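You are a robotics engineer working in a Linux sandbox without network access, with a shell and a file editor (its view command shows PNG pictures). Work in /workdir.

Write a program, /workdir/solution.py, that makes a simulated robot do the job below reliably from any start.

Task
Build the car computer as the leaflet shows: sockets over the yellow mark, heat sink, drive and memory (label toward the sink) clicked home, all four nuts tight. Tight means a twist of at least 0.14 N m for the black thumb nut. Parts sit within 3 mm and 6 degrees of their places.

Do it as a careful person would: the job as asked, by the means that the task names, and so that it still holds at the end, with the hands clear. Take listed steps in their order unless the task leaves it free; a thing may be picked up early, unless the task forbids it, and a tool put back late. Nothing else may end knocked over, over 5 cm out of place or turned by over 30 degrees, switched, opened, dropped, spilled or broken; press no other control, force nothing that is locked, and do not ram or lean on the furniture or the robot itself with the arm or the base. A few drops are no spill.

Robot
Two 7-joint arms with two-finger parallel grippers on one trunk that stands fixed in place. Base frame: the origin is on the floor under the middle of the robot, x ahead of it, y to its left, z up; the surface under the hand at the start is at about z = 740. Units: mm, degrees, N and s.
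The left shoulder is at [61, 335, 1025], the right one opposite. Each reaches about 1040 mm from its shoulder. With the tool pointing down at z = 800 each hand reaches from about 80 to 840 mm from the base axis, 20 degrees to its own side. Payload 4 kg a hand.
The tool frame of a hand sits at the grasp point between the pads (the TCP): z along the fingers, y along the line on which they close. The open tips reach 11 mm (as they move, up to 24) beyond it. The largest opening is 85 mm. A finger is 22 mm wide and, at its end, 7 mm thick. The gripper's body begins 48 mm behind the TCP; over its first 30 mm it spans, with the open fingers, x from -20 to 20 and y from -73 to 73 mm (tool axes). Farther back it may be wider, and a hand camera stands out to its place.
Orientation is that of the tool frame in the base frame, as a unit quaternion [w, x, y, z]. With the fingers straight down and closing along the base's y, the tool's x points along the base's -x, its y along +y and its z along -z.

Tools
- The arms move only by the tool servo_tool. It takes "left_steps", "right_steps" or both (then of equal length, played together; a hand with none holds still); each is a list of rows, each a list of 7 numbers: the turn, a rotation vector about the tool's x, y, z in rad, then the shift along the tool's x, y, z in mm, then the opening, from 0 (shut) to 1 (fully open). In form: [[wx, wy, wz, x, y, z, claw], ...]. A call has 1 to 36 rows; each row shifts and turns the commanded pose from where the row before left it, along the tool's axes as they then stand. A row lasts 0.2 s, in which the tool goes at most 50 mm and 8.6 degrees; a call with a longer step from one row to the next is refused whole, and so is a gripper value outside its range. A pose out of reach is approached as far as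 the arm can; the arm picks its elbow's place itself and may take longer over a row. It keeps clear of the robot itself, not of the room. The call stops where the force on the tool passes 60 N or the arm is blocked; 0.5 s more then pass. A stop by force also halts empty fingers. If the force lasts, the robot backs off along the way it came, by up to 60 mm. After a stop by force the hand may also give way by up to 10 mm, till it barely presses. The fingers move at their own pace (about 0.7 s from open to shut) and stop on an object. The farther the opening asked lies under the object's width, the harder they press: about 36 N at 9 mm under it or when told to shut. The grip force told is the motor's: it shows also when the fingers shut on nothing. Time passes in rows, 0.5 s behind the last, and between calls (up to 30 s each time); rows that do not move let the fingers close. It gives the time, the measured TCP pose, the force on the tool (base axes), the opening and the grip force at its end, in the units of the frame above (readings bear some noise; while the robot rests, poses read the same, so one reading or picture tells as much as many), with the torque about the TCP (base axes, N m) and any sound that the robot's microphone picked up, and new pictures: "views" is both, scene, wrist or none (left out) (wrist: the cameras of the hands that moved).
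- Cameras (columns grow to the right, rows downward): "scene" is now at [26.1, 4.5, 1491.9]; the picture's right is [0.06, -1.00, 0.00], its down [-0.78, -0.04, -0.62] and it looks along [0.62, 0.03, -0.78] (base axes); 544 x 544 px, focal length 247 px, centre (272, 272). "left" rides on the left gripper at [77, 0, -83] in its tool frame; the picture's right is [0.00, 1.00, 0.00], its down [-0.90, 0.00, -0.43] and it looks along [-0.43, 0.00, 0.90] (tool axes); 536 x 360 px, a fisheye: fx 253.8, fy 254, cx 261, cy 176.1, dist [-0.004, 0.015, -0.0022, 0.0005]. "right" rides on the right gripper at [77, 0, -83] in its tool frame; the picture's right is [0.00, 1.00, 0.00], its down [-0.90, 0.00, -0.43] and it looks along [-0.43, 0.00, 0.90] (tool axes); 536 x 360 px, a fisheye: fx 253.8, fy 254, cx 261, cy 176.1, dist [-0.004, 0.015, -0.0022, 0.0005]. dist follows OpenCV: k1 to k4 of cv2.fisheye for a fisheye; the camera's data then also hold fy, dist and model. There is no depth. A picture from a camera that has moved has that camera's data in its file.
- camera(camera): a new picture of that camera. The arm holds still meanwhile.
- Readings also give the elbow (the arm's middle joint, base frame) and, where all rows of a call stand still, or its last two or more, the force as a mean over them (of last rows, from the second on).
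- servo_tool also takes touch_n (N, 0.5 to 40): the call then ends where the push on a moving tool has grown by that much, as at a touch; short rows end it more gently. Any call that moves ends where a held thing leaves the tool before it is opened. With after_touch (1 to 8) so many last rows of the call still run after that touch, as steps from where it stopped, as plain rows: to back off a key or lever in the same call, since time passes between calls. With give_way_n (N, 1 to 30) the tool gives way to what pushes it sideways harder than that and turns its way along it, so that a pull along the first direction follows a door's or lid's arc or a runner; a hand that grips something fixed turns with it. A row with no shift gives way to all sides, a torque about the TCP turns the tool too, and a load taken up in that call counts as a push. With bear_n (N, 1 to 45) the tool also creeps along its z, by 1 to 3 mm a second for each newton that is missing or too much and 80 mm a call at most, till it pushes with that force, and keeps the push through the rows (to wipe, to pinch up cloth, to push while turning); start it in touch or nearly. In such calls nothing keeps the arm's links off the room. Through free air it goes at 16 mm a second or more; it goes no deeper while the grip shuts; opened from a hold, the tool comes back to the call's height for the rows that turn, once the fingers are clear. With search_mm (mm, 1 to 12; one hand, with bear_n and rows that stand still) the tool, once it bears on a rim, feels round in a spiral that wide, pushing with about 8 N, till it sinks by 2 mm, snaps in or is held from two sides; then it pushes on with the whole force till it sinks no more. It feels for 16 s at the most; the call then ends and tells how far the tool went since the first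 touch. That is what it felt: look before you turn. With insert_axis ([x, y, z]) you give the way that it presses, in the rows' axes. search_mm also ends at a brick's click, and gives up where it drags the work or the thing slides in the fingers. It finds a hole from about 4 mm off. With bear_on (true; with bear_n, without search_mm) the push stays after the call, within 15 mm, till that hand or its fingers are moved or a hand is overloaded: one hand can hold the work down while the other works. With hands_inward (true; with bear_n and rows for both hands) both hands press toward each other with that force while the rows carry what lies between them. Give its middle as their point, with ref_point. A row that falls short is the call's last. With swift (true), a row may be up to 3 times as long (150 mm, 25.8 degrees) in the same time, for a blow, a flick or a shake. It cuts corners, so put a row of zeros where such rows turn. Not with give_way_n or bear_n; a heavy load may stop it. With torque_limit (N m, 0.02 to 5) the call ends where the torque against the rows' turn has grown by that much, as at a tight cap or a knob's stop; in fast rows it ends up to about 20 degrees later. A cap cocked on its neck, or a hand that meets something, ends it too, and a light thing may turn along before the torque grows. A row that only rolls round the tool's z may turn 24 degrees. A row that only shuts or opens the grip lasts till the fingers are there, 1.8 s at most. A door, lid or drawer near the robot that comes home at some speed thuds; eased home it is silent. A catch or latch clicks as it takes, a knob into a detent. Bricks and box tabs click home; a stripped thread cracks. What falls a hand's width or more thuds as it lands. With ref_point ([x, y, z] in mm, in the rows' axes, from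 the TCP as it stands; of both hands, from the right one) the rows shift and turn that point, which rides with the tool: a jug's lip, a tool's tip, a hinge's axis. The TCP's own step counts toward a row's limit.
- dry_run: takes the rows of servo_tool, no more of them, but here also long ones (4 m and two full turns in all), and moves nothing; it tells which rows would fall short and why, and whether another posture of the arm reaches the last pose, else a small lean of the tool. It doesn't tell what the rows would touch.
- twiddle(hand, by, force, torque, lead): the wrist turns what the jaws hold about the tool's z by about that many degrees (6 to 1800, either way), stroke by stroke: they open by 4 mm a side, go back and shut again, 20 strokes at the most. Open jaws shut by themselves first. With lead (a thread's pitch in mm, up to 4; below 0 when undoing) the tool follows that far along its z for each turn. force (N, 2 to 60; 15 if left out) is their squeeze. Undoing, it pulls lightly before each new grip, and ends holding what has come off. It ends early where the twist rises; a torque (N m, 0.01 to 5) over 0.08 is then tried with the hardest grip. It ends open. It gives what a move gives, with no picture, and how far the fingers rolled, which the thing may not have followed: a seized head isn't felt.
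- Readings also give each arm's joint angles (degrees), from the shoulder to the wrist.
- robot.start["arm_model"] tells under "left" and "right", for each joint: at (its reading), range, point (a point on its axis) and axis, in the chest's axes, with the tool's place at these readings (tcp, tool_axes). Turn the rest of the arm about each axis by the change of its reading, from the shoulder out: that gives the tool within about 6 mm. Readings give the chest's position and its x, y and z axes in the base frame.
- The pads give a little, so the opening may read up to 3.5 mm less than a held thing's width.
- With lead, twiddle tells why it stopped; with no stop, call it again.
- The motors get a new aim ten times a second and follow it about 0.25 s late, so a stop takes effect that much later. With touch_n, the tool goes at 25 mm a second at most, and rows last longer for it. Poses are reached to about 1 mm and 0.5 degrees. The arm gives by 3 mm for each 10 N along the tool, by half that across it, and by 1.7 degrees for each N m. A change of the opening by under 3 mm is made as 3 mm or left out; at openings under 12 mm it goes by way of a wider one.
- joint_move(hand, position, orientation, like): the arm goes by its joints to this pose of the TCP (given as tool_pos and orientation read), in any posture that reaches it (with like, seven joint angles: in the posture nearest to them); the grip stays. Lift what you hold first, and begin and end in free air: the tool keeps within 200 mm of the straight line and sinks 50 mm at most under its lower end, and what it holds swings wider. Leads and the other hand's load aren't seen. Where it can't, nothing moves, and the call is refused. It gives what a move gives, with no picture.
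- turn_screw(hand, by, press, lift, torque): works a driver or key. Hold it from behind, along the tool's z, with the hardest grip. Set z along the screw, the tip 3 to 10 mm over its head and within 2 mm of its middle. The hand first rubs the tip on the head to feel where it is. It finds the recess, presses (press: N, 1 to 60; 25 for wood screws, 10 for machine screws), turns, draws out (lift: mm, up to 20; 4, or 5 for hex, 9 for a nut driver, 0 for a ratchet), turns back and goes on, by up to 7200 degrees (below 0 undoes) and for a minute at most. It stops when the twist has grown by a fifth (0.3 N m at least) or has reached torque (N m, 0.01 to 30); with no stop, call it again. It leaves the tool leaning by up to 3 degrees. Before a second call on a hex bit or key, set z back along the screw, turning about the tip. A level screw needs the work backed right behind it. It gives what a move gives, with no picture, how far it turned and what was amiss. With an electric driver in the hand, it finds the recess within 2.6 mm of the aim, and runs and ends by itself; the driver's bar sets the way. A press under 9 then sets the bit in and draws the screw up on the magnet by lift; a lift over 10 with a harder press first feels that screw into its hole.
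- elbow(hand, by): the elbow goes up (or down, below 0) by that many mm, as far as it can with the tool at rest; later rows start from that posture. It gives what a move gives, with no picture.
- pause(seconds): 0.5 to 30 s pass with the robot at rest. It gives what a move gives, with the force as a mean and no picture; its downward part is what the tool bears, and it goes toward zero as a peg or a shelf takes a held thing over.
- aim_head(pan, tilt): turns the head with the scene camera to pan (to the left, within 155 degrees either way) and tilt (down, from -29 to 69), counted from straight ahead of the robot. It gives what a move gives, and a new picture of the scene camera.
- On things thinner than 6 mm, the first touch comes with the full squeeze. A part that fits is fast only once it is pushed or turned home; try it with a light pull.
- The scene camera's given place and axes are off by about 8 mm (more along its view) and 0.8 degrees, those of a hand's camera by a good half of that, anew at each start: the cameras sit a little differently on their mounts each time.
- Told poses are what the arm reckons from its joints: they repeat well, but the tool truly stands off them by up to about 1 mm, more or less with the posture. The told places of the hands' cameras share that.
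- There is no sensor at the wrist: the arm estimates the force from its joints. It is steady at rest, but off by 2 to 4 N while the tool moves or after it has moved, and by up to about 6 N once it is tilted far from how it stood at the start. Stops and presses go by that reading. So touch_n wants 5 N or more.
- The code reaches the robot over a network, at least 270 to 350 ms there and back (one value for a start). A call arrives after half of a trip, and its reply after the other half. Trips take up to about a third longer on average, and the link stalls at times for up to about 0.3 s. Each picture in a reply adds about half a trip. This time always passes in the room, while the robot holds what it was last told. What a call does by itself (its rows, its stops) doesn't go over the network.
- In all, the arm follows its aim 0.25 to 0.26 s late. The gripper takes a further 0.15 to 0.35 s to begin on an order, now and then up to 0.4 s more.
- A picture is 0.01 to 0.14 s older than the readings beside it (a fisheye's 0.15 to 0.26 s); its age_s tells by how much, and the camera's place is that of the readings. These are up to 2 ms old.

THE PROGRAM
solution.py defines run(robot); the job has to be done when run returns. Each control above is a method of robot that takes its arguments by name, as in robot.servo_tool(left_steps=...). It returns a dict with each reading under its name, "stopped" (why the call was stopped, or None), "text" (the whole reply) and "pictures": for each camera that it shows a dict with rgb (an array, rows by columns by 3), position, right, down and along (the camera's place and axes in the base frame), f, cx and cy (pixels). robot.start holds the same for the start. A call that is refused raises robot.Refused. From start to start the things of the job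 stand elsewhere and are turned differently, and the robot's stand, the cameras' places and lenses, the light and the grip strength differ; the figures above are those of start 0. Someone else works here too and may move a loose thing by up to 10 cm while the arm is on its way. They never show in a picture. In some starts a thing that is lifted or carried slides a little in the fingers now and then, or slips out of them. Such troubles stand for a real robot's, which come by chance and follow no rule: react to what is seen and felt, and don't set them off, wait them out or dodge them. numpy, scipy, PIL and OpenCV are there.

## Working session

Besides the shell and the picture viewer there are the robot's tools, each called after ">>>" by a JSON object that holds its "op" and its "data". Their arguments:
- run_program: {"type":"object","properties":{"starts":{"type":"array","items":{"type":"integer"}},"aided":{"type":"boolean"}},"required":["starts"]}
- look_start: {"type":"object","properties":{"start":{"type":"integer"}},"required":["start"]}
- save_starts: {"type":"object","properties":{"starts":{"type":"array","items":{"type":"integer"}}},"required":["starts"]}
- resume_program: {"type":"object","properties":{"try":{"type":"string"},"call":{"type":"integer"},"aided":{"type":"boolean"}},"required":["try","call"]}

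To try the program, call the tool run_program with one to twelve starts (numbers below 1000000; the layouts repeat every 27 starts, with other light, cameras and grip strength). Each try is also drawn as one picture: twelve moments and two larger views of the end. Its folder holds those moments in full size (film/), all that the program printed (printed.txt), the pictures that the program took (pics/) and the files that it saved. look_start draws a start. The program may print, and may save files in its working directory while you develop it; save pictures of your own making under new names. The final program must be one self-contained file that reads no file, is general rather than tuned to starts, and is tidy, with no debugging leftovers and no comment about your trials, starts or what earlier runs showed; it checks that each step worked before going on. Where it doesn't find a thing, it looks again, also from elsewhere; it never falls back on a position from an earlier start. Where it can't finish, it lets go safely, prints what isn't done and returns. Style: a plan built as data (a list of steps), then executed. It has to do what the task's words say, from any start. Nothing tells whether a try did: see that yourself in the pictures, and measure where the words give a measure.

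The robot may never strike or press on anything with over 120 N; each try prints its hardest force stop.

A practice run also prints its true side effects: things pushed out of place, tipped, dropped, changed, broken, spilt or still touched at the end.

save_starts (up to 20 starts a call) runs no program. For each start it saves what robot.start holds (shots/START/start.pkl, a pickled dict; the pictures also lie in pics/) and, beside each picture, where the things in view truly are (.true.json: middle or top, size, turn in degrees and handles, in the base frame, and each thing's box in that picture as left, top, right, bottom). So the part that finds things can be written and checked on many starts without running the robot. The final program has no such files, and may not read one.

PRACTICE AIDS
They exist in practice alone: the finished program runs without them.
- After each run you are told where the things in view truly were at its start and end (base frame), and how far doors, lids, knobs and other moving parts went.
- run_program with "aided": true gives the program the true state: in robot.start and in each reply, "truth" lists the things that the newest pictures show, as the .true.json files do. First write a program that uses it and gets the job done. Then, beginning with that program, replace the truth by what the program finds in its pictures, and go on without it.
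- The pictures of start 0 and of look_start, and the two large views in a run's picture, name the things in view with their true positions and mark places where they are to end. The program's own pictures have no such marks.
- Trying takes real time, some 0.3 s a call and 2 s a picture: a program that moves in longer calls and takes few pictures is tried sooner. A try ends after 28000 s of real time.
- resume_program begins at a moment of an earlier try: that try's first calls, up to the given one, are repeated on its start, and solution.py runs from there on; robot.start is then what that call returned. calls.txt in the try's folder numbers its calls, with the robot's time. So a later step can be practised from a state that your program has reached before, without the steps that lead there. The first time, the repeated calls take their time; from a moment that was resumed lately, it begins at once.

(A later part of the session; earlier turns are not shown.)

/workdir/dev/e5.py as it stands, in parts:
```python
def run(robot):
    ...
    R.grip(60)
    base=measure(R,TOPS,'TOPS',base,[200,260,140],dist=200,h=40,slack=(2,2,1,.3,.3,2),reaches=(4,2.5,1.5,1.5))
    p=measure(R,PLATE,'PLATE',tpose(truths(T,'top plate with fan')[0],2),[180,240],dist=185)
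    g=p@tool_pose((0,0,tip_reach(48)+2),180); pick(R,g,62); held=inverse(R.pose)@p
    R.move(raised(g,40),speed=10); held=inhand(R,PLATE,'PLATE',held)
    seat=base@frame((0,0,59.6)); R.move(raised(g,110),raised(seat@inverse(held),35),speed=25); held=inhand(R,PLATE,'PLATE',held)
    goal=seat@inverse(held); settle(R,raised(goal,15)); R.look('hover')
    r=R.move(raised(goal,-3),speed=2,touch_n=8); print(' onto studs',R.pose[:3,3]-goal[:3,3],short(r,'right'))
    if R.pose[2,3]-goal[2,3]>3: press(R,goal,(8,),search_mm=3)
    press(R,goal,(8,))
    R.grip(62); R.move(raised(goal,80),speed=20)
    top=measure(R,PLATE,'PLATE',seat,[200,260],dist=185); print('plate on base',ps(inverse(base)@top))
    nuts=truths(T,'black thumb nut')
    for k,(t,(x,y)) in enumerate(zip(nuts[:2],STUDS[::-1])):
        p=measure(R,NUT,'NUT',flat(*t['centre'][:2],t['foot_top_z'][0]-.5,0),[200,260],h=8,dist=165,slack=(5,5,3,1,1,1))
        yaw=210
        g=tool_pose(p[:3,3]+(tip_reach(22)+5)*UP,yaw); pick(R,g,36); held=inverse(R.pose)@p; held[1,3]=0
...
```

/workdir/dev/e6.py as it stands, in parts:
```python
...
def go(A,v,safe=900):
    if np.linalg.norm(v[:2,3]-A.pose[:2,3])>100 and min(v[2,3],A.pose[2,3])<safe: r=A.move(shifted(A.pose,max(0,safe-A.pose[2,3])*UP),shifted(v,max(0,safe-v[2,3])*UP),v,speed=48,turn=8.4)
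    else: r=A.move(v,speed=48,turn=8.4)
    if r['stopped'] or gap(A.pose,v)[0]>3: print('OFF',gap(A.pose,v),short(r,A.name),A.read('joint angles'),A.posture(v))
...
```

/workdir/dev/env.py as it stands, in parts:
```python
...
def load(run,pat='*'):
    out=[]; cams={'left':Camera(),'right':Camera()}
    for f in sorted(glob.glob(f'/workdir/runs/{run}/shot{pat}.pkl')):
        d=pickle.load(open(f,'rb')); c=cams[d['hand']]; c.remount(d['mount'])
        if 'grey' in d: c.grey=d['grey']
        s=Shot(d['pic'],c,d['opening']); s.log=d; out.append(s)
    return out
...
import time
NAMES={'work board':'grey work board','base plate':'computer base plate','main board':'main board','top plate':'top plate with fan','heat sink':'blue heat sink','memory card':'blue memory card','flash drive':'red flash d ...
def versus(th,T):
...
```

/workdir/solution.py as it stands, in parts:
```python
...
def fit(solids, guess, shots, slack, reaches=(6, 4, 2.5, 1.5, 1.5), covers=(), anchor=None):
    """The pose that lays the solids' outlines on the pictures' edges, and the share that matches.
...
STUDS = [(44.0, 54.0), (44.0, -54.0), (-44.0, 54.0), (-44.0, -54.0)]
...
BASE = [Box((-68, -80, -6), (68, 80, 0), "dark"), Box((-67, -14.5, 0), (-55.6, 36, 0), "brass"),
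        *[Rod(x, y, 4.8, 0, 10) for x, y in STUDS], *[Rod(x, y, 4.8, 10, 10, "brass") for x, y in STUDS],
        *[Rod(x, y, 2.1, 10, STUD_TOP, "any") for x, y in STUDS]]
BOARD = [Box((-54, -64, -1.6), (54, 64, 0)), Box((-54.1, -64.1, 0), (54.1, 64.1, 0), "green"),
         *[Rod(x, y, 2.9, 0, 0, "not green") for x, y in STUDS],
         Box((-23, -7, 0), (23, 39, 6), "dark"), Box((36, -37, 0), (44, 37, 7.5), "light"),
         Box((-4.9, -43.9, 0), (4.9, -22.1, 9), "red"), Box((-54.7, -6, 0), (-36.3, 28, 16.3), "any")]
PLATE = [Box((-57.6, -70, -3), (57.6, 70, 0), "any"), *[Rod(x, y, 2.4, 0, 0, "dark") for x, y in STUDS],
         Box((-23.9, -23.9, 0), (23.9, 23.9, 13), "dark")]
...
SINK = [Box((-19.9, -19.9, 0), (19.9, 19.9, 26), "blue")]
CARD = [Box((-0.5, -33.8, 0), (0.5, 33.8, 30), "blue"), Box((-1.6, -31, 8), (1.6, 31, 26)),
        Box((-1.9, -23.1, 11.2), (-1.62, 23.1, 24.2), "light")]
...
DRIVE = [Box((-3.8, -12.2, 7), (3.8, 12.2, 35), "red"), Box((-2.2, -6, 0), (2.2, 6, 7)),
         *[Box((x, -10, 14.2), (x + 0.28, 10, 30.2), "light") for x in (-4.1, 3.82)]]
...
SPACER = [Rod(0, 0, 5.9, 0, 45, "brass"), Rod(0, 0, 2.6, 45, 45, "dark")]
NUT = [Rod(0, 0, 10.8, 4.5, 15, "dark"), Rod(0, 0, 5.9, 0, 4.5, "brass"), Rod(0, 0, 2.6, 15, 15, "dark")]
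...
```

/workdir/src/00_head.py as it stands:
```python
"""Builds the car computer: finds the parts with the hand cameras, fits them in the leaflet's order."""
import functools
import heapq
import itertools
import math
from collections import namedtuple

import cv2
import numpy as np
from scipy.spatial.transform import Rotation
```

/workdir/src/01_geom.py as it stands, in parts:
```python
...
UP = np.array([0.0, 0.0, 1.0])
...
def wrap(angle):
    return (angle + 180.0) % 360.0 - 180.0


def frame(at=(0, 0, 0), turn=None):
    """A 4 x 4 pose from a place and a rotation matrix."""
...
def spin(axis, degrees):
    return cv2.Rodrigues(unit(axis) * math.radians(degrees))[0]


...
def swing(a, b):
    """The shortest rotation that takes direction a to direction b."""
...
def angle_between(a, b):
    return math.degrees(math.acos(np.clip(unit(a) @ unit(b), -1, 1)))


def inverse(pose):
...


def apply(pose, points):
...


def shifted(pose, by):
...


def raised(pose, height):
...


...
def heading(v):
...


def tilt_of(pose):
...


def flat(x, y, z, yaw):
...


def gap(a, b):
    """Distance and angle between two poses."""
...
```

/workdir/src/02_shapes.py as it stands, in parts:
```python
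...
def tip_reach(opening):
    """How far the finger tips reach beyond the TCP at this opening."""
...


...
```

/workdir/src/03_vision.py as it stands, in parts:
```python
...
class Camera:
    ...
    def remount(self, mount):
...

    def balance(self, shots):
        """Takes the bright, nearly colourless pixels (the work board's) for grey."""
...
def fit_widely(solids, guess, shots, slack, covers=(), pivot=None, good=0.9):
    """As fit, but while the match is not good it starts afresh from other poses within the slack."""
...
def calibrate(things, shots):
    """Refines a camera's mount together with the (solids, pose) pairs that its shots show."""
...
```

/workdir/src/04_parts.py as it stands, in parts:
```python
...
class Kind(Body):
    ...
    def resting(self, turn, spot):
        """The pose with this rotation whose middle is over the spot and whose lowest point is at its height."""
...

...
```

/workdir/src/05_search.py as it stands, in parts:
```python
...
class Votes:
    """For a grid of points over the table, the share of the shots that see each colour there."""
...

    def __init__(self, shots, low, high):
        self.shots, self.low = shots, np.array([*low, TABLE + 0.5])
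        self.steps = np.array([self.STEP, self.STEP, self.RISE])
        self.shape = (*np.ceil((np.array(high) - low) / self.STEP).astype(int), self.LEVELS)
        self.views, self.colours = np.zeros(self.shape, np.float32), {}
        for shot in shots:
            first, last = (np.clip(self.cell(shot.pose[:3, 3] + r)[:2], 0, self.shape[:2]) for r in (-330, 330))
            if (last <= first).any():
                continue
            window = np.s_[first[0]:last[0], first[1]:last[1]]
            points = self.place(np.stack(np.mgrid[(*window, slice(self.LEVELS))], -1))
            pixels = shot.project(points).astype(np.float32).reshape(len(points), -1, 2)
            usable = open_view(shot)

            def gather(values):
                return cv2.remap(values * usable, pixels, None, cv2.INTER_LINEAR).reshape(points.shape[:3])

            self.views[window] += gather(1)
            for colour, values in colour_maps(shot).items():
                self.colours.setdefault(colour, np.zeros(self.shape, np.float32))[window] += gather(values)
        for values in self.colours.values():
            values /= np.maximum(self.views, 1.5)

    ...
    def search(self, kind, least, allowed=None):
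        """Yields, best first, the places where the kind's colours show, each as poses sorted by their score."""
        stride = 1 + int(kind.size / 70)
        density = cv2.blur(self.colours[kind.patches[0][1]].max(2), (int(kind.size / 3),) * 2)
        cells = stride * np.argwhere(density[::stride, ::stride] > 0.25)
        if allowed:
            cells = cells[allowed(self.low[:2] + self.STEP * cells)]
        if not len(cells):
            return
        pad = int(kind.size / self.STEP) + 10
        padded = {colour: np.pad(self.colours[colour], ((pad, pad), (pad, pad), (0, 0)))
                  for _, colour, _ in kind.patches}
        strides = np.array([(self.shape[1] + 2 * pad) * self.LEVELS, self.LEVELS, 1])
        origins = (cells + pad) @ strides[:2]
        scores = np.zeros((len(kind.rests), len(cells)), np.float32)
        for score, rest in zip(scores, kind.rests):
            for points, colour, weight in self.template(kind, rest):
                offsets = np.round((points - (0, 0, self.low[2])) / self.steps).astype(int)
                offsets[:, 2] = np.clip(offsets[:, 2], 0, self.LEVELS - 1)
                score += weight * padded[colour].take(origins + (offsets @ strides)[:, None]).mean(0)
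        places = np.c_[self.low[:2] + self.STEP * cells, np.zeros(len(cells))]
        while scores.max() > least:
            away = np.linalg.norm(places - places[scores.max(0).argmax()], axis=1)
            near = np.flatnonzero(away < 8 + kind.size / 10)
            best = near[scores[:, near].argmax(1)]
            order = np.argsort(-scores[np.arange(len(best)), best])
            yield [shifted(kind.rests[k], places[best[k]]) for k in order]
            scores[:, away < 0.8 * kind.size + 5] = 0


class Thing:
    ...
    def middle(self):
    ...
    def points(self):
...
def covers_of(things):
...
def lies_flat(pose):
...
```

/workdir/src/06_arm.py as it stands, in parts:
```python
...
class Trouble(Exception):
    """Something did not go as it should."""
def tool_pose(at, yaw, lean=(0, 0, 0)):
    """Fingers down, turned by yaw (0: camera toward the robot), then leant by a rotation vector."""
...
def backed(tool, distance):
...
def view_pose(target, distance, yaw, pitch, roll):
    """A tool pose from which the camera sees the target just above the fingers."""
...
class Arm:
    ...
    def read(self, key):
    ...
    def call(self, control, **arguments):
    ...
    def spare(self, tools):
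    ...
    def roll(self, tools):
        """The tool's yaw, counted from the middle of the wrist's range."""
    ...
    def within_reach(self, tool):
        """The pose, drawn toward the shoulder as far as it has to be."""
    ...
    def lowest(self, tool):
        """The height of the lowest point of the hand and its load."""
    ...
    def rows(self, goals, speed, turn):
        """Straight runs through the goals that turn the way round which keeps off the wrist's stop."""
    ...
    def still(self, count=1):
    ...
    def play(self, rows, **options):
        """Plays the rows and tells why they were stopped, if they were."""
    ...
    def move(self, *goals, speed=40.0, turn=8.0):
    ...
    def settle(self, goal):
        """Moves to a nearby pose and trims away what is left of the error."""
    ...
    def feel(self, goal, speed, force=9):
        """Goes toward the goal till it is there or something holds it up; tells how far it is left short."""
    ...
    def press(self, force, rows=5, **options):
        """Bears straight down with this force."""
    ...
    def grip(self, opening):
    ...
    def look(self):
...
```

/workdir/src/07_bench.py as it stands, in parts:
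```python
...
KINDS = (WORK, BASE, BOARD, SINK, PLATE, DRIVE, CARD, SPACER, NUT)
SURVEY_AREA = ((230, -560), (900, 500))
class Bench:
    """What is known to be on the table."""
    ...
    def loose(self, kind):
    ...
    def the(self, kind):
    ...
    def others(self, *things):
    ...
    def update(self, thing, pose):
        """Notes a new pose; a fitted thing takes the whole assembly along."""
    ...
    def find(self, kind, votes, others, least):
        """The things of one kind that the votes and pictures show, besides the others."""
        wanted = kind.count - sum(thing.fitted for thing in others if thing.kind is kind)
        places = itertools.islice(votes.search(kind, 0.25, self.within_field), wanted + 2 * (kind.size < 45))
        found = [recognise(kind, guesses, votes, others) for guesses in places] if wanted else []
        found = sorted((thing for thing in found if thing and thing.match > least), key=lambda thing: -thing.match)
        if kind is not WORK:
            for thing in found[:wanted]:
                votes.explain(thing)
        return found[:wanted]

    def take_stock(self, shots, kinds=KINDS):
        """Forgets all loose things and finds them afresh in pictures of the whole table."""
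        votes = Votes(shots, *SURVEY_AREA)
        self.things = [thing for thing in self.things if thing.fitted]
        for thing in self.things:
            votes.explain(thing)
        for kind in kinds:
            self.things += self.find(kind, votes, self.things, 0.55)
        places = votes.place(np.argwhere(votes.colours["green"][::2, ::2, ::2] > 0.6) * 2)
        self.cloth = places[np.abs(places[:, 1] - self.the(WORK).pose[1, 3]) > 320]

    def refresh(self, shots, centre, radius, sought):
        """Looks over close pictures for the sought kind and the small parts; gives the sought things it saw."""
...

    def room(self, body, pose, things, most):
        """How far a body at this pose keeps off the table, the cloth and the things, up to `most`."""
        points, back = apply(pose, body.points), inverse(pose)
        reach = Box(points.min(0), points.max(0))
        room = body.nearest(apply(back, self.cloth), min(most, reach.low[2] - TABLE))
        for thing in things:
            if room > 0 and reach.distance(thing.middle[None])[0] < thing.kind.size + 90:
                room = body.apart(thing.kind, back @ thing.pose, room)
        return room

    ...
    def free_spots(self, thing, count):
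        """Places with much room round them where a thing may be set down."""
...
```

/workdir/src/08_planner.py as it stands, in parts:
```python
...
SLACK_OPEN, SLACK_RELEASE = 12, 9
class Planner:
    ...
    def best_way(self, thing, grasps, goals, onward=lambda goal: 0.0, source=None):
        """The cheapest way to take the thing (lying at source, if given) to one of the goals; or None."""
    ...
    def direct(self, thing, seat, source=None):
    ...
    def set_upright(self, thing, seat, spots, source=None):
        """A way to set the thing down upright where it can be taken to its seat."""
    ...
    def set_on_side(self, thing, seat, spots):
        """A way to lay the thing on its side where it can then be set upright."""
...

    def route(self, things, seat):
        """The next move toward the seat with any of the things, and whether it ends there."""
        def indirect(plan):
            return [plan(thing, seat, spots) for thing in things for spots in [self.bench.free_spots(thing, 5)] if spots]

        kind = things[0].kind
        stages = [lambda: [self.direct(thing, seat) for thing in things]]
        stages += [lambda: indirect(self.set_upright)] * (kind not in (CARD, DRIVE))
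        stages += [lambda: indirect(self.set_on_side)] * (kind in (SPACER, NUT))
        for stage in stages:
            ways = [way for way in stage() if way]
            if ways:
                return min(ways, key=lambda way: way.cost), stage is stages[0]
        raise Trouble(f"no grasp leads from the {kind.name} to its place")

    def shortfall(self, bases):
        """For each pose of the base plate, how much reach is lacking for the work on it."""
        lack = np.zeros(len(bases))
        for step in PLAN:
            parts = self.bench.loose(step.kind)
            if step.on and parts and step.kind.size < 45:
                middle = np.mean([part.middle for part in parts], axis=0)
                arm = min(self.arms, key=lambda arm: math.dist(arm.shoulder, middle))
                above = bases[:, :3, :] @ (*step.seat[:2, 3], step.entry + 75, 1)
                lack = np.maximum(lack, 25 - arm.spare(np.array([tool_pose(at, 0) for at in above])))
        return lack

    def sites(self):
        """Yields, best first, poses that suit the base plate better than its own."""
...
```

```bash
cd /workdir; cat > src/09_job.py <<'E'
# ---------------------------------------------------------------- doing the work

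ROOF = TABLE + 108  # a hand or load above this height clears all that is on the bench
NUT_TORQUE, THREAD_PITCH = 0.25, 0.7

# Views as (yaw from the wrist's middle, pitch, roll).
CLOSE_VIEWS = ((-40, -4, 0), (40, -4, 0))
FURTHER_VIEWS = ((-105, -15, 0), (0, 12, 0), (105, -15, 0))
CALIBRATION_VIEWS = ((130, -15, 0), (70, -10, 0), (30, 0, 20), (0, 0, 0), (-30, 0, -20), (-70, -10, 0), (-130, -15, 0))


class Job:
    def __init__(self, robot):
        readings = dict(robot.start)
        self.arms = [Arm(robot, name, readings) for name in ("left", "right")]
        self.bench = Bench()
        self.planner = Planner(self.bench, self.arms)
        self.origin = None

    # ---- getting about and looking

    def travel(self, arm, goal):
        """Goes up, over and down to the goal, with the other arm out of the way."""
        for other in self.arms:
            if other is not arm:
                self.park(other)
        self.hop(arm, goal)

    def hop(self, arm, goal):
        ends = (arm.pose, goal)
        height = max(pose[2, 3] + ROOF - arm.lowest(pose) for pose in ends)
        vias = [arm.within_reach(raised(pose, height - pose[2, 3])) for pose in ends if pose[2, 3] < height - 4]
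        arm.move(*vias, goal, speed=30 if arm.load else 45)

    def park(self, arm):
        place = (430, 380 * arm.side, 1000)
        if math.dist(arm.pose[:3, 3], place) > 20:
            self.hop(arm, tool_pose(place, 180))

    def nearest_arm(self, point):
        return min(self.arms, key=lambda arm: math.dist(arm.shoulder, point))

    def view(self, arm, target, angles, distance=185):
        """A picture of the target from as near as is safe, leaning out where the reach asks for it."""
        bearing = heading(target - arm.shoulder)
        if not arm.load:
            arm.claw = 85.0
        for lean, far in itertools.product(range(0, 41, 8), range(distance, 400, 5)):
            tool = view_pose(target, far, bearing + 180 + angles[0], *angles[1:])
            tool = frame(target, spin(spin(UP, bearing)[:, 1], -lean)) @ frame(-target) @ tool
            if arm.lowest(tool) > ROOF and arm.spare(tool) > 20:
                break
        self.travel(arm, arm.within_reach(tool))
        arm.play(arm.still())
        return arm.look()

    def survey(self):
        shots = []
        for arm in self.arms:
            places = ((420, 300), (570, 300), (720, 300), (720, 80), (570, 80), (420, 80))
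            shots += [self.view(arm, np.array([x, arm.side * y, TABLE]), (0, 8, 0), 280) for x, y in places]
            arm.camera.balance(shots[-len(places):])
        return shots

    def locate(self, arm, thing):
        """Looks closely where a loose thing was; gives it as it lies now, or None."""
        centre, shots = thing.middle, []
        for views, radius in ((CLOSE_VIEWS, 60), (FURTHER_VIEWS, 130)):
            shots += [self.view(arm, centre, angles) for angles in views]
            seen = self.bench.refresh(shots, centre, radius, thing.kind)
            near = min(seen, key=lambda new: math.dist(new.middle, centre), default=None)
            if near and math.dist(near.middle, centre) < 40 and (lies_flat(near.pose) or views is FURTHER_VIEWS):
                return near
        return None

    def measure(self, thing, shots, slack, reaches=(6, 4, 2.5, 1.5, 1.5), least=0.4):
        """Fits a known thing anew to the pictures; tells whether it matched."""
        covers = covers_of(other for other in self.bench.others(thing) if other.kind is not WORK
                           and math.dist(other.middle, thing.middle) < 130)
        pose, share = fit(thing.kind.solids, thing.pose, shots, slack, reaches, covers)
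        if share > least:
            self.bench.update(thing, pose)
        return share > least

    # ---- taking and letting go

    def pick(self, way):
        arm, thing, grasp = way.arm, way.thing, way.grasp
        thing.pose, held = way.start, inverse(grasp.pose)
        depth = tip_reach(grasp.width) - apply(held, thing.kind.points)[:, 2].min()
        arm.claw = float(grasp.width + SLACK_OPEN)
        self.travel(arm, arm.within_reach(backed(thing.pose @ grasp.pose, depth + 12)))
        slack = (0.3, 0.1, 0.1, 0.1, 0.1, 0.3) if thing.kind is CARD else (2, 2, 0.3, 0.3, 0.3, 2)
        if not self.measure(thing, [arm.look()], slack, (6, 4, 2.5, 1.5), 0.3):
            raise Trouble(f"the {thing.kind.name} is no longer where it was seen")
        goal = thing.pose @ grasp.pose
        arm.settle(backed(goal, depth + 3))
        if arm.feel(goal, 4, 11) > 2.5:
            raise Trouble(f"the fingers were held up on the way down to the {thing.kind.name}")
        aside = (inverse(goal) @ arm.pose)[:3, 3] * (1, 0, 1)
        if not -4 < arm.grip(0) - grasp.width < 3:
            raise Trouble(f"the fingers did not close on the {thing.kind.name} as they should")
        arm.load, arm.held, self.origin = thing, frame(-aside) @ held, thing.pose
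        arm.move(raised(arm.pose, 14), speed=4)

    def check_hold(self, way, shot):
        """Measures how the part sits in the fingers."""
        arm, kind = way.arm, way.thing.kind
        if kind is CARD:
            return
        pivot = shot.tool @ inverse(way.grasp.pose) @ way.grasp.pinch
        guess = shot.tool @ arm.held
        pose, share = fit(kind.solids, guess, [shot], (1.5, 0.2, 1, 0.4, 1, 0.6), (4, 2.5, 1.5, 1.5), pivot=pivot)
        if share < 0.6:
            other = fit_widely(kind.solids, guess, [shot], (4, 0.3, 4, 0.7, 8, 1), pivot=pivot, good=0.75)
            pose, share = other if other[1] > share + 0.15 else (pose, share)
        if share > 0.35:
            arm.held, arm.load.pose = inverse(shot.tool) @ pose, pose

    def release(self, arm):
        """Opens the fingers a little and draws them clear."""
        thing, arm.load = arm.load, None
        depth = tip_reach(arm.opening) - apply(arm.held, thing.kind.points)[:, 2].min()
        arm.grip(arm.opening + SLACK_RELEASE)
        arm.move(arm.within_reach(backed(arm.pose, depth + 8)), speed=10)

    def set_down(self, arm, pose):
        """Lowers the load from just above this pose till it stands, and lets go."""
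        goal = pose @ inverse(arm.held)
        arm.settle(raised(goal, 9))
        arm.feel(raised(goal, -1), 2)
        self.release(arm)

    def put_down(self, way):
        arm = way.arm
        self.travel(arm, raised(way.goal @ inverse(arm.held), 20))
        self.check_hold(way, arm.look())
        self.set_down(arm, way.goal)

    def recover(self):
        """Leaves both hands empty and clear of the work: what is held goes back where it was taken."""
        for arm in self.arms:
            thing = arm.load
            if thing and arm.opening < thing.kind.least_width:
                arm.load = None
                thing.pose = thing.kind.resting(np.eye(3), (*thing.middle[:2], TABLE))
            elif thing:
                try:
                    self.hop(arm, raised(self.origin @ inverse(arm.held), 20))
                    self.set_down(arm, self.origin)
                except Trouble:
                    arm.load = None
            if arm.lowest(arm.pose) < ROOF - 5:
                arm.grip(max(arm.claw, arm.opening + SLACK_RELEASE * (arm.claw < 1)))
                arm.play(arm.rows([arm.within_reach(backed(arm.pose, 40))], 10, 8))

    def seat(self, step):
        return self.bench.the(step.on).pose @ step.seat

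    def choose(self, step):
        """The loose part that is easiest to bring to the seat, and the arm for it."""
        if not self.bench.loose(step.kind):
            self.bench.take_stock(self.survey())
        things = self.bench.loose(step.kind)
        if not things:
            raise Trouble(f"no loose {step.kind.name} is to be seen")
        ways = [way for thing in things for way in [self.planner.direct(thing, self.seat(step))] if way]
        if ways:
            way = min(ways, key=lambda way: way.cost - 20 * way.thing.match)
            return way.arm, way.thing
        thing = max(things, key=lambda thing: thing.pose[2, 2] + thing.match)
        return self.nearest_arm(thing.middle), thing

    def fetch(self, step):
        """Takes a part in the grasp that its seat needs, after setting it upright or nearer if need be."""
        for _ in range(8):
            thing = self.locate(*self.choose(step))
            if thing:
                way, final = self.planner.route(thing, self.seat(step))
                self.pick(way)
                if final:
                    return way
                self.put_down(way)
        raise Trouble(f"the {step.kind.name} could not be taken")

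    # ---- fitting

    def find_assembly(self, arm, step):
        """Measures the thing that the step's part goes on; looks round for it if it has gone."""
        thing, shots = self.bench.the(step.on), []
        for views in (CLOSE_VIEWS, FURTHER_VIEWS):
            shots += [self.view(arm, thing.middle, angles, 200) for angles in views]
            if self.measure(thing, shots, (4, 4, 0.5, 0.3, 0.3, 4), (9, 6, 4, 2.5, 1.5, 1.5)):
                return shots
        if not self.bench.find_again(shots):
            raise Trouble("the assembly is not to be seen")
        return shots

    def bring(self, way, step):
        """Carries the part to just above its entry; gives the tool's pose for when it is home."""
        arm, twin = way.arm, inverse(self.seat(step)) @ way.goal

        def home():
            return self.seat(step) @ twin @ inverse(arm.held)

        for _ in range(3):
            self.travel(arm, arm.within_reach(raised(home(), max(ROOF - arm.lowest(home()), step.entry + 6))))
            shot = arm.look()
            self.check_hold(way, shot)
            if self.measure(self.bench.the(step.on), [shot], (2, 2, 0.3, 0.15, 0.15, 1.5), least=0.3):
                break
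            self.find_assembly(arm, step)
        arm.move(raised(home(), step.entry + 6), speed=12)
        shot = arm.look()
        self.check_hold(way, shot)
        self.measure(self.bench.the(step.on), [shot], (0.7, 0.7, 0.2, 0.1, 0.1, 0.5), (3, 2, 1.5), 0.3)
        arm.settle(raised(home(), step.entry + 3))
        return home()

    def enter(self, way, step, depth):
        """Brings the part and lowers it this far into its entry, feeling round for it if need be."""
        arm = way.arm
        for _ in range(2):
            home = self.bring(way, step)
            arm.clicked = False
            arm.feel(raised(home, max(step.entry - 7, -2)), 1.5)
            for search in ({}, {"search_mm": 3}):
                if arm.pose[2, 3] - home[2, 3] > step.entry - depth and not arm.clicked:
                    arm.press(10, **search)
            if arm.pose[2, 3] - home[2, 3] < step.entry - depth or arm.clicked:
                return home
            way = way._replace(goal=home @ arm.held)
        raise Trouble(f"the {step.kind.name} would not go in")

    def inspect(self, way, step):
        """Checks in new pictures that the part sits where it belongs, and counts it to the assembly."""
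        thing = way.thing
        shots = self.find_assembly(way.arm, step)
        for views in ((), FURTHER_VIEWS):
            shots += [self.view(way.arm, thing.middle, angles) for angles in views]
            seat = min(self.seat(step) @ thing.kind.twins, key=lambda pose: gap(pose, way.goal)[1])
            thing.pose = seat
            seen = self.measure(thing, shots, (0.7, 0.7, 1, 1, 1, 1), (4, 2.5, 1.5, 1.5), 0.35)
            distance, angle = math.dist(thing.middle, apply(seat, thing.kind.middle)), gap(thing.pose, seat)[1]
            if seen and distance < 2.8 and angle < 5.5:
                thing.pose = thing.pose @ inverse(seat) @ self.seat(step)
                thing.fitted = True
                return
        raise Trouble(f"the {thing.kind.name} does not sit in its place")

    def slide_on(self, step):
        """Lowers a part over the studs."""
        way = self.fetch(step)
        arm, home = way.arm, self.enter(way, step, 3.5)
        if arm.feel(shifted(arm.pose, (home[2, 3] - 1 - arm.pose[2, 3]) * UP), 4) > 2.5:
            arm.press(8, search_mm=2)
        if arm.pose[2, 3] - home[2, 3] > 4 and step.kind is not SPACER:
            raise Trouble(f"the {step.kind.name} sticks on the studs")
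        self.release(arm)
        self.inspect(way, step)

    def click_in(self, step):
        """Pushes a part home till it clicks."""
        way = self.fetch(step)
        arm = way.arm
        self.enter(way, step, 1.2 if step.entry > 4 else -1.5)
        for force in (20, 28, 36, 45):
            if not arm.clicked:
                arm.press(force)
        self.release(arm)
        if not arm.clicked:
            self.push_home(arm, way.thing)
        self.inspect(way, step)

    def push_home(self, arm, thing):
        """Presses on top of a part with shut fingers till it clicks."""
        arm.grip(0)
        top = np.r_[thing.middle[:2], thing.points[:, 2].max() + tip_reach(0)]
        tool = frame(top, swing(arm.pose[:3, 2], -UP) @ arm.pose[:3, :3])
        arm.settle(raised(tool, 8))
        arm.feel(raised(tool, -8), 2)
        for force in (30, 38, 45, 45):
            if not arm.clicked:
                arm.press(force)
        arm.move(raised(tool, 15), speed=5)
        if not arm.clicked:
            raise Trouble(f"the {thing.kind.name} did not click")

    def screw_on(self, step):
        """Sets a nut on its stud and turns it down till it is tight."""
        way = self.fetch(step)
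        arm = way.arm
        home = self.enter(way, step, 2)
        arm.press(5)
        arm.load, rolled, stud = None, 0.0, self.seat(step)[:3, 3]
        arm.grip(arm.opening + SLACK_RELEASE)
        start = arm.pose[2, 3]
        for _ in range(8):
            height = max(start - THREAD_PITCH * rolled / 360, home[2, 3])
            arm.settle(frame((*stud[:2], height), swing(arm.pose[:3, 2], -UP) @ arm.pose[:3, :3]))
            reply = arm.call("twiddle", hand=arm.name, by=900, lead=THREAD_PITCH, torque=NUT_TORQUE)
            arm.claw = arm.opening
            turned = float(re.search(r"fingers rolled: (-?[\d.]+)", reply["text"]).group(1))
            rolled += turned
            if "torque" in (reply["stopped"] or "") and turned < 45:
                break
        else:
            raise Trouble("the nut does not get tight")
        arm.move(raised(arm.pose, 25), speed=10)
        self.inspect(way, step)

    # ---- getting ready

    def look_round(self, step):
        """Finds the base plate, learns from it how the cameras sit, then finds all the rest."""
        shots = self.survey()
        self.bench.take_stock(shots, (WORK, BASE))
        base = self.bench.the(BASE)
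        for arm in reversed(self.arms):
            views = [self.view(arm, base.middle, angles, 210) for angles in CALIBRATION_VIEWS]
            (base.pose,), share = calibrate([(BASE.solids, base.pose)], views)
            if share < 0.55:
                arm.camera.remount(np.zeros(6))
                raise Trouble(f"the {arm.name} camera's pictures of the base plate do not agree")
        self.bench.take_stock(shots, known=[base])

    def lay_base(self, step):
        """Moves the base plate, if need be, to where it lies flat, faces the robot and is within reach."""
        for _ in range(4):
            base = self.bench.the(BASE)
            ways = (self.planner.best_way(base, BASE.grasps, [site]) for site in self.planner.sites())
            way = next(filter(None, itertools.islice(ways, 25)), None)
            if way is None:
                break
            try:
                self.pick(way)
                way.arm.move(*self.planner.low_path(way), speed=10, turn=4)
                self.set_down(way.arm, way.goal)
            finally:
                self.recover()
                self.locate(way.arm, base) or self.bench.take_stock(self.survey())
        if tilt_of(self.bench.the(BASE).pose) > 2:
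            raise Trouble("the base plate does not lie flat")
        self.bench.the(BASE).fitted = True


# `on`: what the part goes on; `seat`: its pose there; `entry`: how far above that it starts to go in.
Step = namedtuple("Step", "name action kind on seat entry", defaults=(None,) * 4)
PLAN = [
    Step("finding the parts", Job.look_round),
    Step("base plate", Job.lay_base),
    Step("main board", Job.slide_on, BOARD, BASE, frame((0, 0, 11.6)), 58),
    Step("heat sink", Job.click_in, SINK, BOARD, frame((0, 16, 3)), 3),
    Step("drive", Job.click_in, DRIVE, BOARD, frame((0, -33, 2)), 7),
    Step("memory", Job.click_in, CARD, BOARD, frame((40, 0, 1)), 6.5),
    *[Step(f"spacer {k}", Job.slide_on, SPACER, BASE, frame((x, y, 11.6)), 56.4) for k, (x, y) in enumerate(STUDS, 1)],
    Step("top plate", Job.slide_on, PLATE, BASE, frame((0, 0, 59.6)), 11.4),
    *[Step(f"nut {k}", Job.screw_on, NUT, PLATE, frame((x, y, 0)), 8.4) for k, (x, y) in enumerate(STUDS, 1)],
]
ATTEMPTS = 5


def carry_out(job, step):
    """Does one step, trying again after trouble; tells whether it got done."""
    for _ in range(ATTEMPTS):
        try:
            step.action(job, step)
            return True
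        except Trouble as trouble:
            print(f"{step.name}: {trouble}")
            with contextlib.suppress(Trouble):
                job.recover()
    return False


def run(robot):
    job = Job(robot)
    undone = list(itertools.dropwhile(lambda step: carry_out(job, step), PLAN))
    for arm in job.arms:
        with contextlib.suppress(Trouble):
            job.park(arm)
    print("Not done: " + ", ".join(step.name for step in undone) if undone else "The computer is built.")
E
sed -i 's/^import functools$/import contextlib\nimport functools/; s/^import math$/import math\nimport re/' src/00_head.py
python3 - <<'E'
p='/workdir/src/07_bench.py'; s=open(p).read()
s=s.replace('''    def take_stock(self, shots, kinds=KINDS):
        """Forgets all loose things and finds them afresh in pictures of the whole table."""
        votes = Votes(shots, *SURVEY_AREA)
        self.things = [thing for thing in self.things if thing.fitted]
''','''    def take_stock(self, shots, kinds=KINDS, known=()):
        """Forgets the loose things, but for the known ones, and finds them afresh in pictures of the whole table."""
        votes = Votes(shots, *SURVEY_AREA)
        self.things = [thing for thing in self.things if thing.fitted or thing in known]
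''')
s=s.replace('''        wanted = kind.count - sum(thing.fitted for thing in others if thing.kind is kind)
        places = itertools.islice(votes.search(kind, 0.25, self.within_field), wanted + 2 * (kind.size < 45))
''','''        wanted = kind.count - sum(thing.fitted or kind.count == 1 for thing in others if thing.kind is kind)
        places = itertools.islice(votes.search(kind, 0.3, self.within_field), wanted + 2 * (kind.size < 45))
''')
s=s.replace('''    def room(self, body''','''    def find_again(self, shots):
        """Finds the assembly by its topmost plate after it has been shifted; tells whether it did."""
        top = max((thing for thing in self.things if thing.fitted and thing.kind in (BASE, BOARD, PLATE)),
                  key=lambda thing: thing.pose[2, 3])
        votes = Votes(shots, top.middle[:2] - 220, top.middle[:2] + 220, top.pose[2, 3] - TABLE - 22)
        covers = [thing for thing in self.things if thing.fitted and thing is not top]
        for guess in next(votes.search(top.kind, 0.1), [])[:12]:
            guess = shifted(guess, (top.pose[2, 3] - guess[2, 3]) * UP)
            guess = min(guess @ top.kind.twins, key=lambda pose: gap(pose, top.pose)[1])
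            moved = [(thing.kind.solids, guess @ inverse(top.pose) @ thing.pose) for thing in covers]
            pose, share = fit(top.kind.solids, guess, shots, (4, 4, 1, 0.3, 0.3, 8), (12, 8, 5, 3, 2, 1.5), moved)
            if share > 0.5:
                self.update(top, pose)
                return True
        return False

    def room(self, body''')
open(p,'w').write(s)
p='/workdir/src/05_search.py'; s=open(p).read()
s=s.replace('''    def __init__(self, shots, low, high):
        self.shots, self.low = shots, np.array([*low, TABLE + 0.5])''','''    def __init__(self, shots, low, high, lift=0.0):
        self.shots, self.low, self.lift = shots, np.array([*low, TABLE + lift + 0.5]), lift''')
s=s.replace("offsets = np.round((points - (0, 0, self.low[2])) / self.steps).astype(int)","offsets = np.round((points - (0, 0, self.low[2] - self.lift)) / self.steps).astype(int)")
s=s.replace("places = np.c_[self.low[:2] + self.STEP * cells, np.zeros(len(cells))]","places = np.c_[self.low[:2] + self.STEP * cells, np.full(len(cells), self.lift)]")
open(p,'w').write(s)
p='/workdir/src/08_planner.py'; s=open(p).read()
a=s.index('    def route('); b=s.index('    def shortfall(')
s=s[:a]+'''    def route(self, thing, seat):
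        """The next move of the thing toward the seat, and whether it ends there."""
        way = self.direct(thing, seat)
        if way:
            return way, True
        spots = self.bench.free_spots(thing, 5)
        if spots and thing.kind not in (CARD, DRIVE):
            way = self.set_upright(thing, seat, spots)
        if spots and thing.kind in (SPACER, NUT):
            way = way or self.set_on_side(thing, seat, spots)
        if way:
            return way, False
        raise Trouble(f"no grasp leads from the {thing.kind.name} to its place")

'''+s[b:]
s=s.rstrip('\n')+'''

    def low_path(self, way):
        """Tool poses that carry the base plate, level and just above all in its way, to over its goal."""
        arm, start = way.arm, way.thing.pose
        yaws = [arm.bearing(tool) + arm.roll(tool) for tool in (start @ way.grasp.pose, way.goal @ way.grasp.pose)]
        turn = yaws[1] - yaws[0] + wrap(heading(way.goal[:3, 0]) - heading(start[:3, 0]) - yaws[1] + yaws[0])
        shares = np.linspace(0, 1, 3 + int(abs(turn) / 8 + gap(start, way.goal)[0] / 15))
        for height in range(20, 110, 10):
            poses = [flat(*(start + share * (way.goal - start))[:2, 3], way.goal[2, 3] + height,
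                          heading(start[:3, 0]) + share * turn) for share in shares]
            if all(self.bench.room(BASE, raised(pose, -12), self.bench.others(way.thing), 6) > 5 for pose in poses):
                break
        return [arm.within_reach(pose @ inverse(arm.held))
                for pose in (raised(start, poses[0][2, 3] - start[2, 3]), *poses)]


'''
open(p,'w').write(s)
E
cat > dev/plan_off.py <<'E'
exec(open('/workdir/dev/env.py').read())
import json
class Fake:
    class Refused(Exception): pass
def scene(n):
    r=Fake(); r.start=pickle.load(open(f'/workdir/shots/{n}/start.pkl','rb')); job=Job(r); B=job.bench
    T={}
    for f in glob.glob(f'/workdir/shots/{n}/pics/*.true.json'):
        for t in json.load(open(f))['things']: T[(t['name'],tuple(t.get('centre',())))]=t
    for t in T.values():
        K=[k for k in KINDS if NAMES[k.name]==t['name']]
        if not K: continue
        K=K[0]; z=t['foot_top_z'][0]; c=t['centre']; tl=t['tilt']; R=spin(UP,t['yaw']+90)
        if tl in(90,180): R=R@spin((0,1,0),tl); z=740 if z<746 else 752
        elif tl:
            w=[u for u in T.values() if u['name']=='main board'][0]['centre']; wx,wy=w[0]-64,w[1]-200
            out=(-1,0,0) if abs(c[0]-(wx-140))<abs(abs(c[1]-wy)-300) else (0,np.sign(c[1]-wy),0)
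            R=spin(np.cross(UP,out),tl)@R; z=740
        if K is WORK: continue
        th=Thing(K,K.resting(R,np.array([c[0],c[1],z])),1.2); B.things.append(th)
    b=B.the(BOARD).pose; B.things.append(Thing(WORK,b@frame((-64,-200,752-b[2,3]))))
    return job
if __name__=='__main__':
  for n in map(int,sys.argv[1:]) if sys.argv[1:] else range(27):
    job=scene(n); B=job.bench; P=job.planner; t0=time.time(); base=B.the(BASE); o=[f"{n}: base {base.middle[:2].round()} y{heading(base.pose[:3,0]):.0f} lack {P.shortfall(base.pose[None])[0]:.0f}"]
    way=next(filter(None,(P.best_way(base,BASE.grasps,[s]) for s in itertools.islice(P.sites(),25))),None)
    if way:
        way.arm.held=inverse(way.grasp.pose); path=P.low_path(way); o.append(f"-> {way.goal[:3,3].round()} {way.arm.name[0]}{way.cost:.0f} h{(path[1]@way.arm.held)[2,3]-way.goal[2,3]:.0f} lack {P.shortfall(way.goal[None])[0]:.0f}"); base.pose=way.goal
    base.fitted=True
    for st in PLAN[2:]:
        seat=job.seat(st); s=st.name[:2]+':'
        try:
          for i in range(5):
            arm,th=job.choose(st); way,fin=P.route(th,seat); th.pose=way.goal
            ln=[angle_between(-UP,(p@way.grasp.pose)[:3,2]) for p in (way.start,way.goal)]
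            s+=f"{way.arm.name[0].upper()}{way.cost:.0f}"+(f"({ln[0]:.0f},{ln[1]:.0f})" if max(ln)>3 else '')
            if fin: th.pose=seat; th.fitted=True; break
            s+='>'
        except Trouble as e: s+='FAIL'; th.pose=seat; th.fitted=True
        o.append(s)
    print(*o,f'{time.time()-t0:.0f}s',flush=True)
E
python3 dev/plan_off.py
```

```text
0: base [638.  22.] y0 lack 57 -> [438.  82. 746.] l0 h80 lack 0 ma:L4 he:L4 dr:L5 me:L25 sp:R0 sp:L1 sp:L0 sp:R0 to:R3 nu:R10 nu:R10 nu:R10 nu:R54(15,15)>R10 25s
1: base [678. -69.] y118 lack 54 -> [507. -42. 746.] r4 h70 lack 0 ma:L26(12,12) he:L4 dr:L5 me:L24 sp:R1 sp:R1 sp:R0 sp:R0 to:R16(8,8) nu:R10 nu:R10 nu:R10 nu:FAIL 2s
2: base [594.  17.] y-1 lack 20 ma:L4 he:L14(36,0) dr:L5 me:L25 sp:L2 sp:R1 sp:L0 sp:R0 to:R1 nu:L10 nu:R10 nu:R10 nu:R11 3s
3: base [588.  22.] y0 lack 17 -> [578.   2. 758.] r0 h20 lack 0 ma:L4 he:L8(20,0) dr:L5 me:L25 sp:L2 sp:R2 sp:L0 sp:R71(30,60)>R0 to:R1 nu:R17 nu:R10 nu:R12 nu:R12 3s
4: base [648. -83.] y-1 lack 52 -> [453.  50. 746.] r1 h60 lack 0 ma:L14 he:L2 dr:L5 me:L24 sp:R0 sp:R1 sp:R0 sp:R0 to:R2 nu:R10 nu:L10 nu:L11 nu:R60(19,30)>R10 9s
5: base [588.  22.] y0 lack 17 -> [578.   2. 758.] r0 h20 lack 0 ma:L4 he:L6(14,0) dr:L5 me:L25 sp:L1 sp:R1 sp:L0 sp:R0 to:R1 nu:L10 nu:R10 nu:R13 nu:FAIL 2s
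6: base [588.  22.] y0 lack 17 -> [578.   2. 758.] r0 h20 lack 0 ma:L4 he:L8(21,0) dr:L5 me:L25 sp:L2 sp:R2 sp:L0 sp:R0 to:R1 nu:L11 nu:R10 nu:R27 nu:R51(15,15)>R10 18s
7: base [588.  22.] y0 lack 17 -> [568.  12. 758.] l0 h20 lack 0 ma:L4 he:L2 dr:L5 me:L25 sp:L2 sp:R1 sp:L0 sp:R0 to:R1 nu:L10 nu:R10 nu:R15 nu:R21 4s
8: base [588.  22.] y0 lack 17 ma:L4 he:L3 dr:L5 me:L25 sp:L2 sp:R1 sp:L0 sp:R0 to:R1 nu:L10 nu:R10 nu:R10 nu:R81(60,30)>R10 10s
9: base [588.  22.] y0 lack 17 ma:L4 he:L7(18,0) dr:L5 me:L25 sp:L2 sp:R2 sp:L0 sp:R65(30,60)>R0 to:R1 nu:L10 nu:R10 nu:R11 nu:R14 3s
10: base [676.  26.] y83 lack 94 -> [478. 122. 746.] l3 h40 lack 0 ma:L15(6,6) he:L2 dr:L5 me:L25 sp:L2 sp:L1 sp:L4 sp:R0 to:R17(8,8) nu:L16 nu:R10 nu:R55(15,15)>L10 nu:FAIL 8s
11: base [638. -28.] y0 lack 32 -> [438.  12. 746.] l0 h80 lack 0 ma:L5 he:L2 dr:L5 me:L24 sp:R1 sp:L1 sp:R0 sp:R0 to:R2 nu:R10 nu:L10 nu:L10 nu:R12 3s
12: base [638.  22.] y0 lack 57 -> [438. 132. 746.] l0 h60 lack 0 ma:L4 he:L1 dr:L5 me:L25 sp:L2 sp:R1 sp:L1 sp:R0 to:R3 nu:L11 nu:R10 nu:L27 nu:R12 2s
13: base [638.  22.] y0 lack 57 -> [378.  42. 746.] l1 h80 lack 0 ma:L5 he:R7(17,0) dr:L5 me:L25 sp:R0 sp:L1 sp:R0 sp:R66(30,60)>L0 to:R3 nu:R10 nu:L10 nu:R10 nu:R10 3s
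14: base [640. -28.] y0 lack 33 -> [610. -38. 758.] r0 h20 lack 3 ma:L4 he:R8(21,0) dr:L8 me:L33 sp:L2 sp:R2 sp:R0 sp:R0 to:R1 nu:L13 nu:R10 nu:R10 nu:R53(15,15)>L10 12s
15: base [588.  22.] y0 lack 17 -> [578.   2. 758.] r0 h20 lack 0 ma:L4 he:L12(6,30)>L1 dr:L5 me:L25 sp:L1 sp:R1 sp:L0 sp:R0 to:R1 nu:L10 nu:R10 nu:L10 nu:R12 3s
16: base [596.  12.] y0 lack 17 -> [585.  -8. 758.] r0 h20 lack 0 ma:L4 he:L2 dr:L5 me:L25 sp:L1 sp:R2 sp:L0 sp:R0 to:R1 nu:R17 nu:R10 nu:R10 nu:R10 3s
17: base [688.  22.] y0 lack 99 -> [488.  42. 746.] l4 h30 lack 0 ma:L16(6,6) he:L2 dr:L5 me:L25 sp:R1 sp:L1 sp:L0 sp:FAIL to:R17(8,8) nu:R10 nu:R10 nu:L10 nu:R14 3s
18: base [588.  22.] y0 lack 17 -> [568.  12. 758.] l0 h20 lack 0 ma:L4 he:R10(23,0) dr:L5 me:L25 sp:L2 sp:L1 sp:R0 sp:R0 to:R1 nu:R16 nu:R11 nu:R18 nu:R26 4s
19: base [599.   8.] y178 lack 18 -> [578.   2. 758.] l7 h70 lack 0 ma:L4 he:L1 dr:L5 me:L25 sp:L2 sp:R2 sp:R0 sp:R0 to:R1 nu:L10 nu:R10 nu:R21 nu:R27 3s
20: base [459.  31.] y7 lack 0 -> [528.  32. 758.] r3 h20 lack 0 ma:L4 he:L12 dr:L5 me:L25 sp:R1 sp:L1 sp:L0 sp:L0 to:R2 nu:L10 nu:R10 nu:R11 nu:R104(60,30)>R10 11s
21: base [594.  13.] y1 lack 17 ma:L4 he:R23 dr:L5 me:L25 sp:L2 sp:R2 sp:R0 sp:FAIL to:R1 nu:L10 nu:R10 nu:R10 nu:R10 3s
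22: base [638. -28.] y0 lack 27 -> [618. -38. 758.] l0 h20 lack 5 ma:L4 he:L2 dr:L10 me:L36 sp:L4 sp:R2 sp:R0 sp:R67(30,60)>L0 to:R1 nu:L16 nu:R10 nu:R10 nu:R11 3s
23: base [688. -78.] y0 lack 84 -> [488.  12. 746.] r1 h60 lack 0 ma:L24(6,6) he:L2 dr:L5 me:L24 sp:R1 sp:R1 sp:R0 sp:R0 to:R14(8,8) nu:L10 nu:R10 nu:R10 nu:FAIL 2s
24: base [588.  22.] y0 lack 17 -> [578.   2. 758.] r0 h20 lack 0 ma:L4 he:L2 dr:L5 me:L25 sp:L2 sp:R1 sp:L0 sp:R0 to:R1 nu:L11 nu:R10 nu:R10 nu:R49(15,15)>R10 18s
25: base [607. -83.] y-109 lack 0 -> [588. -78. 758.] r3 h20 lack 0 ma:L7 he:R1 dr:L9 me:L33 sp:R1 sp:R2 sp:R0 sp:R0 to:R1 nu:R10 nu:R10 nu:R10 nu:FAIL 2s
26: base [638. -28.] y0 lack 32 -> [428.   2. 746.] l0 h50 lack 0 ma:L5 he:R6(14,0) dr:L5 me:L24 sp:R1 sp:L1 sp:R0 sp:R63(30,60)>R0 to:R2 nu:L10 nu:R10 nu:R10 nu:R12 3s
```

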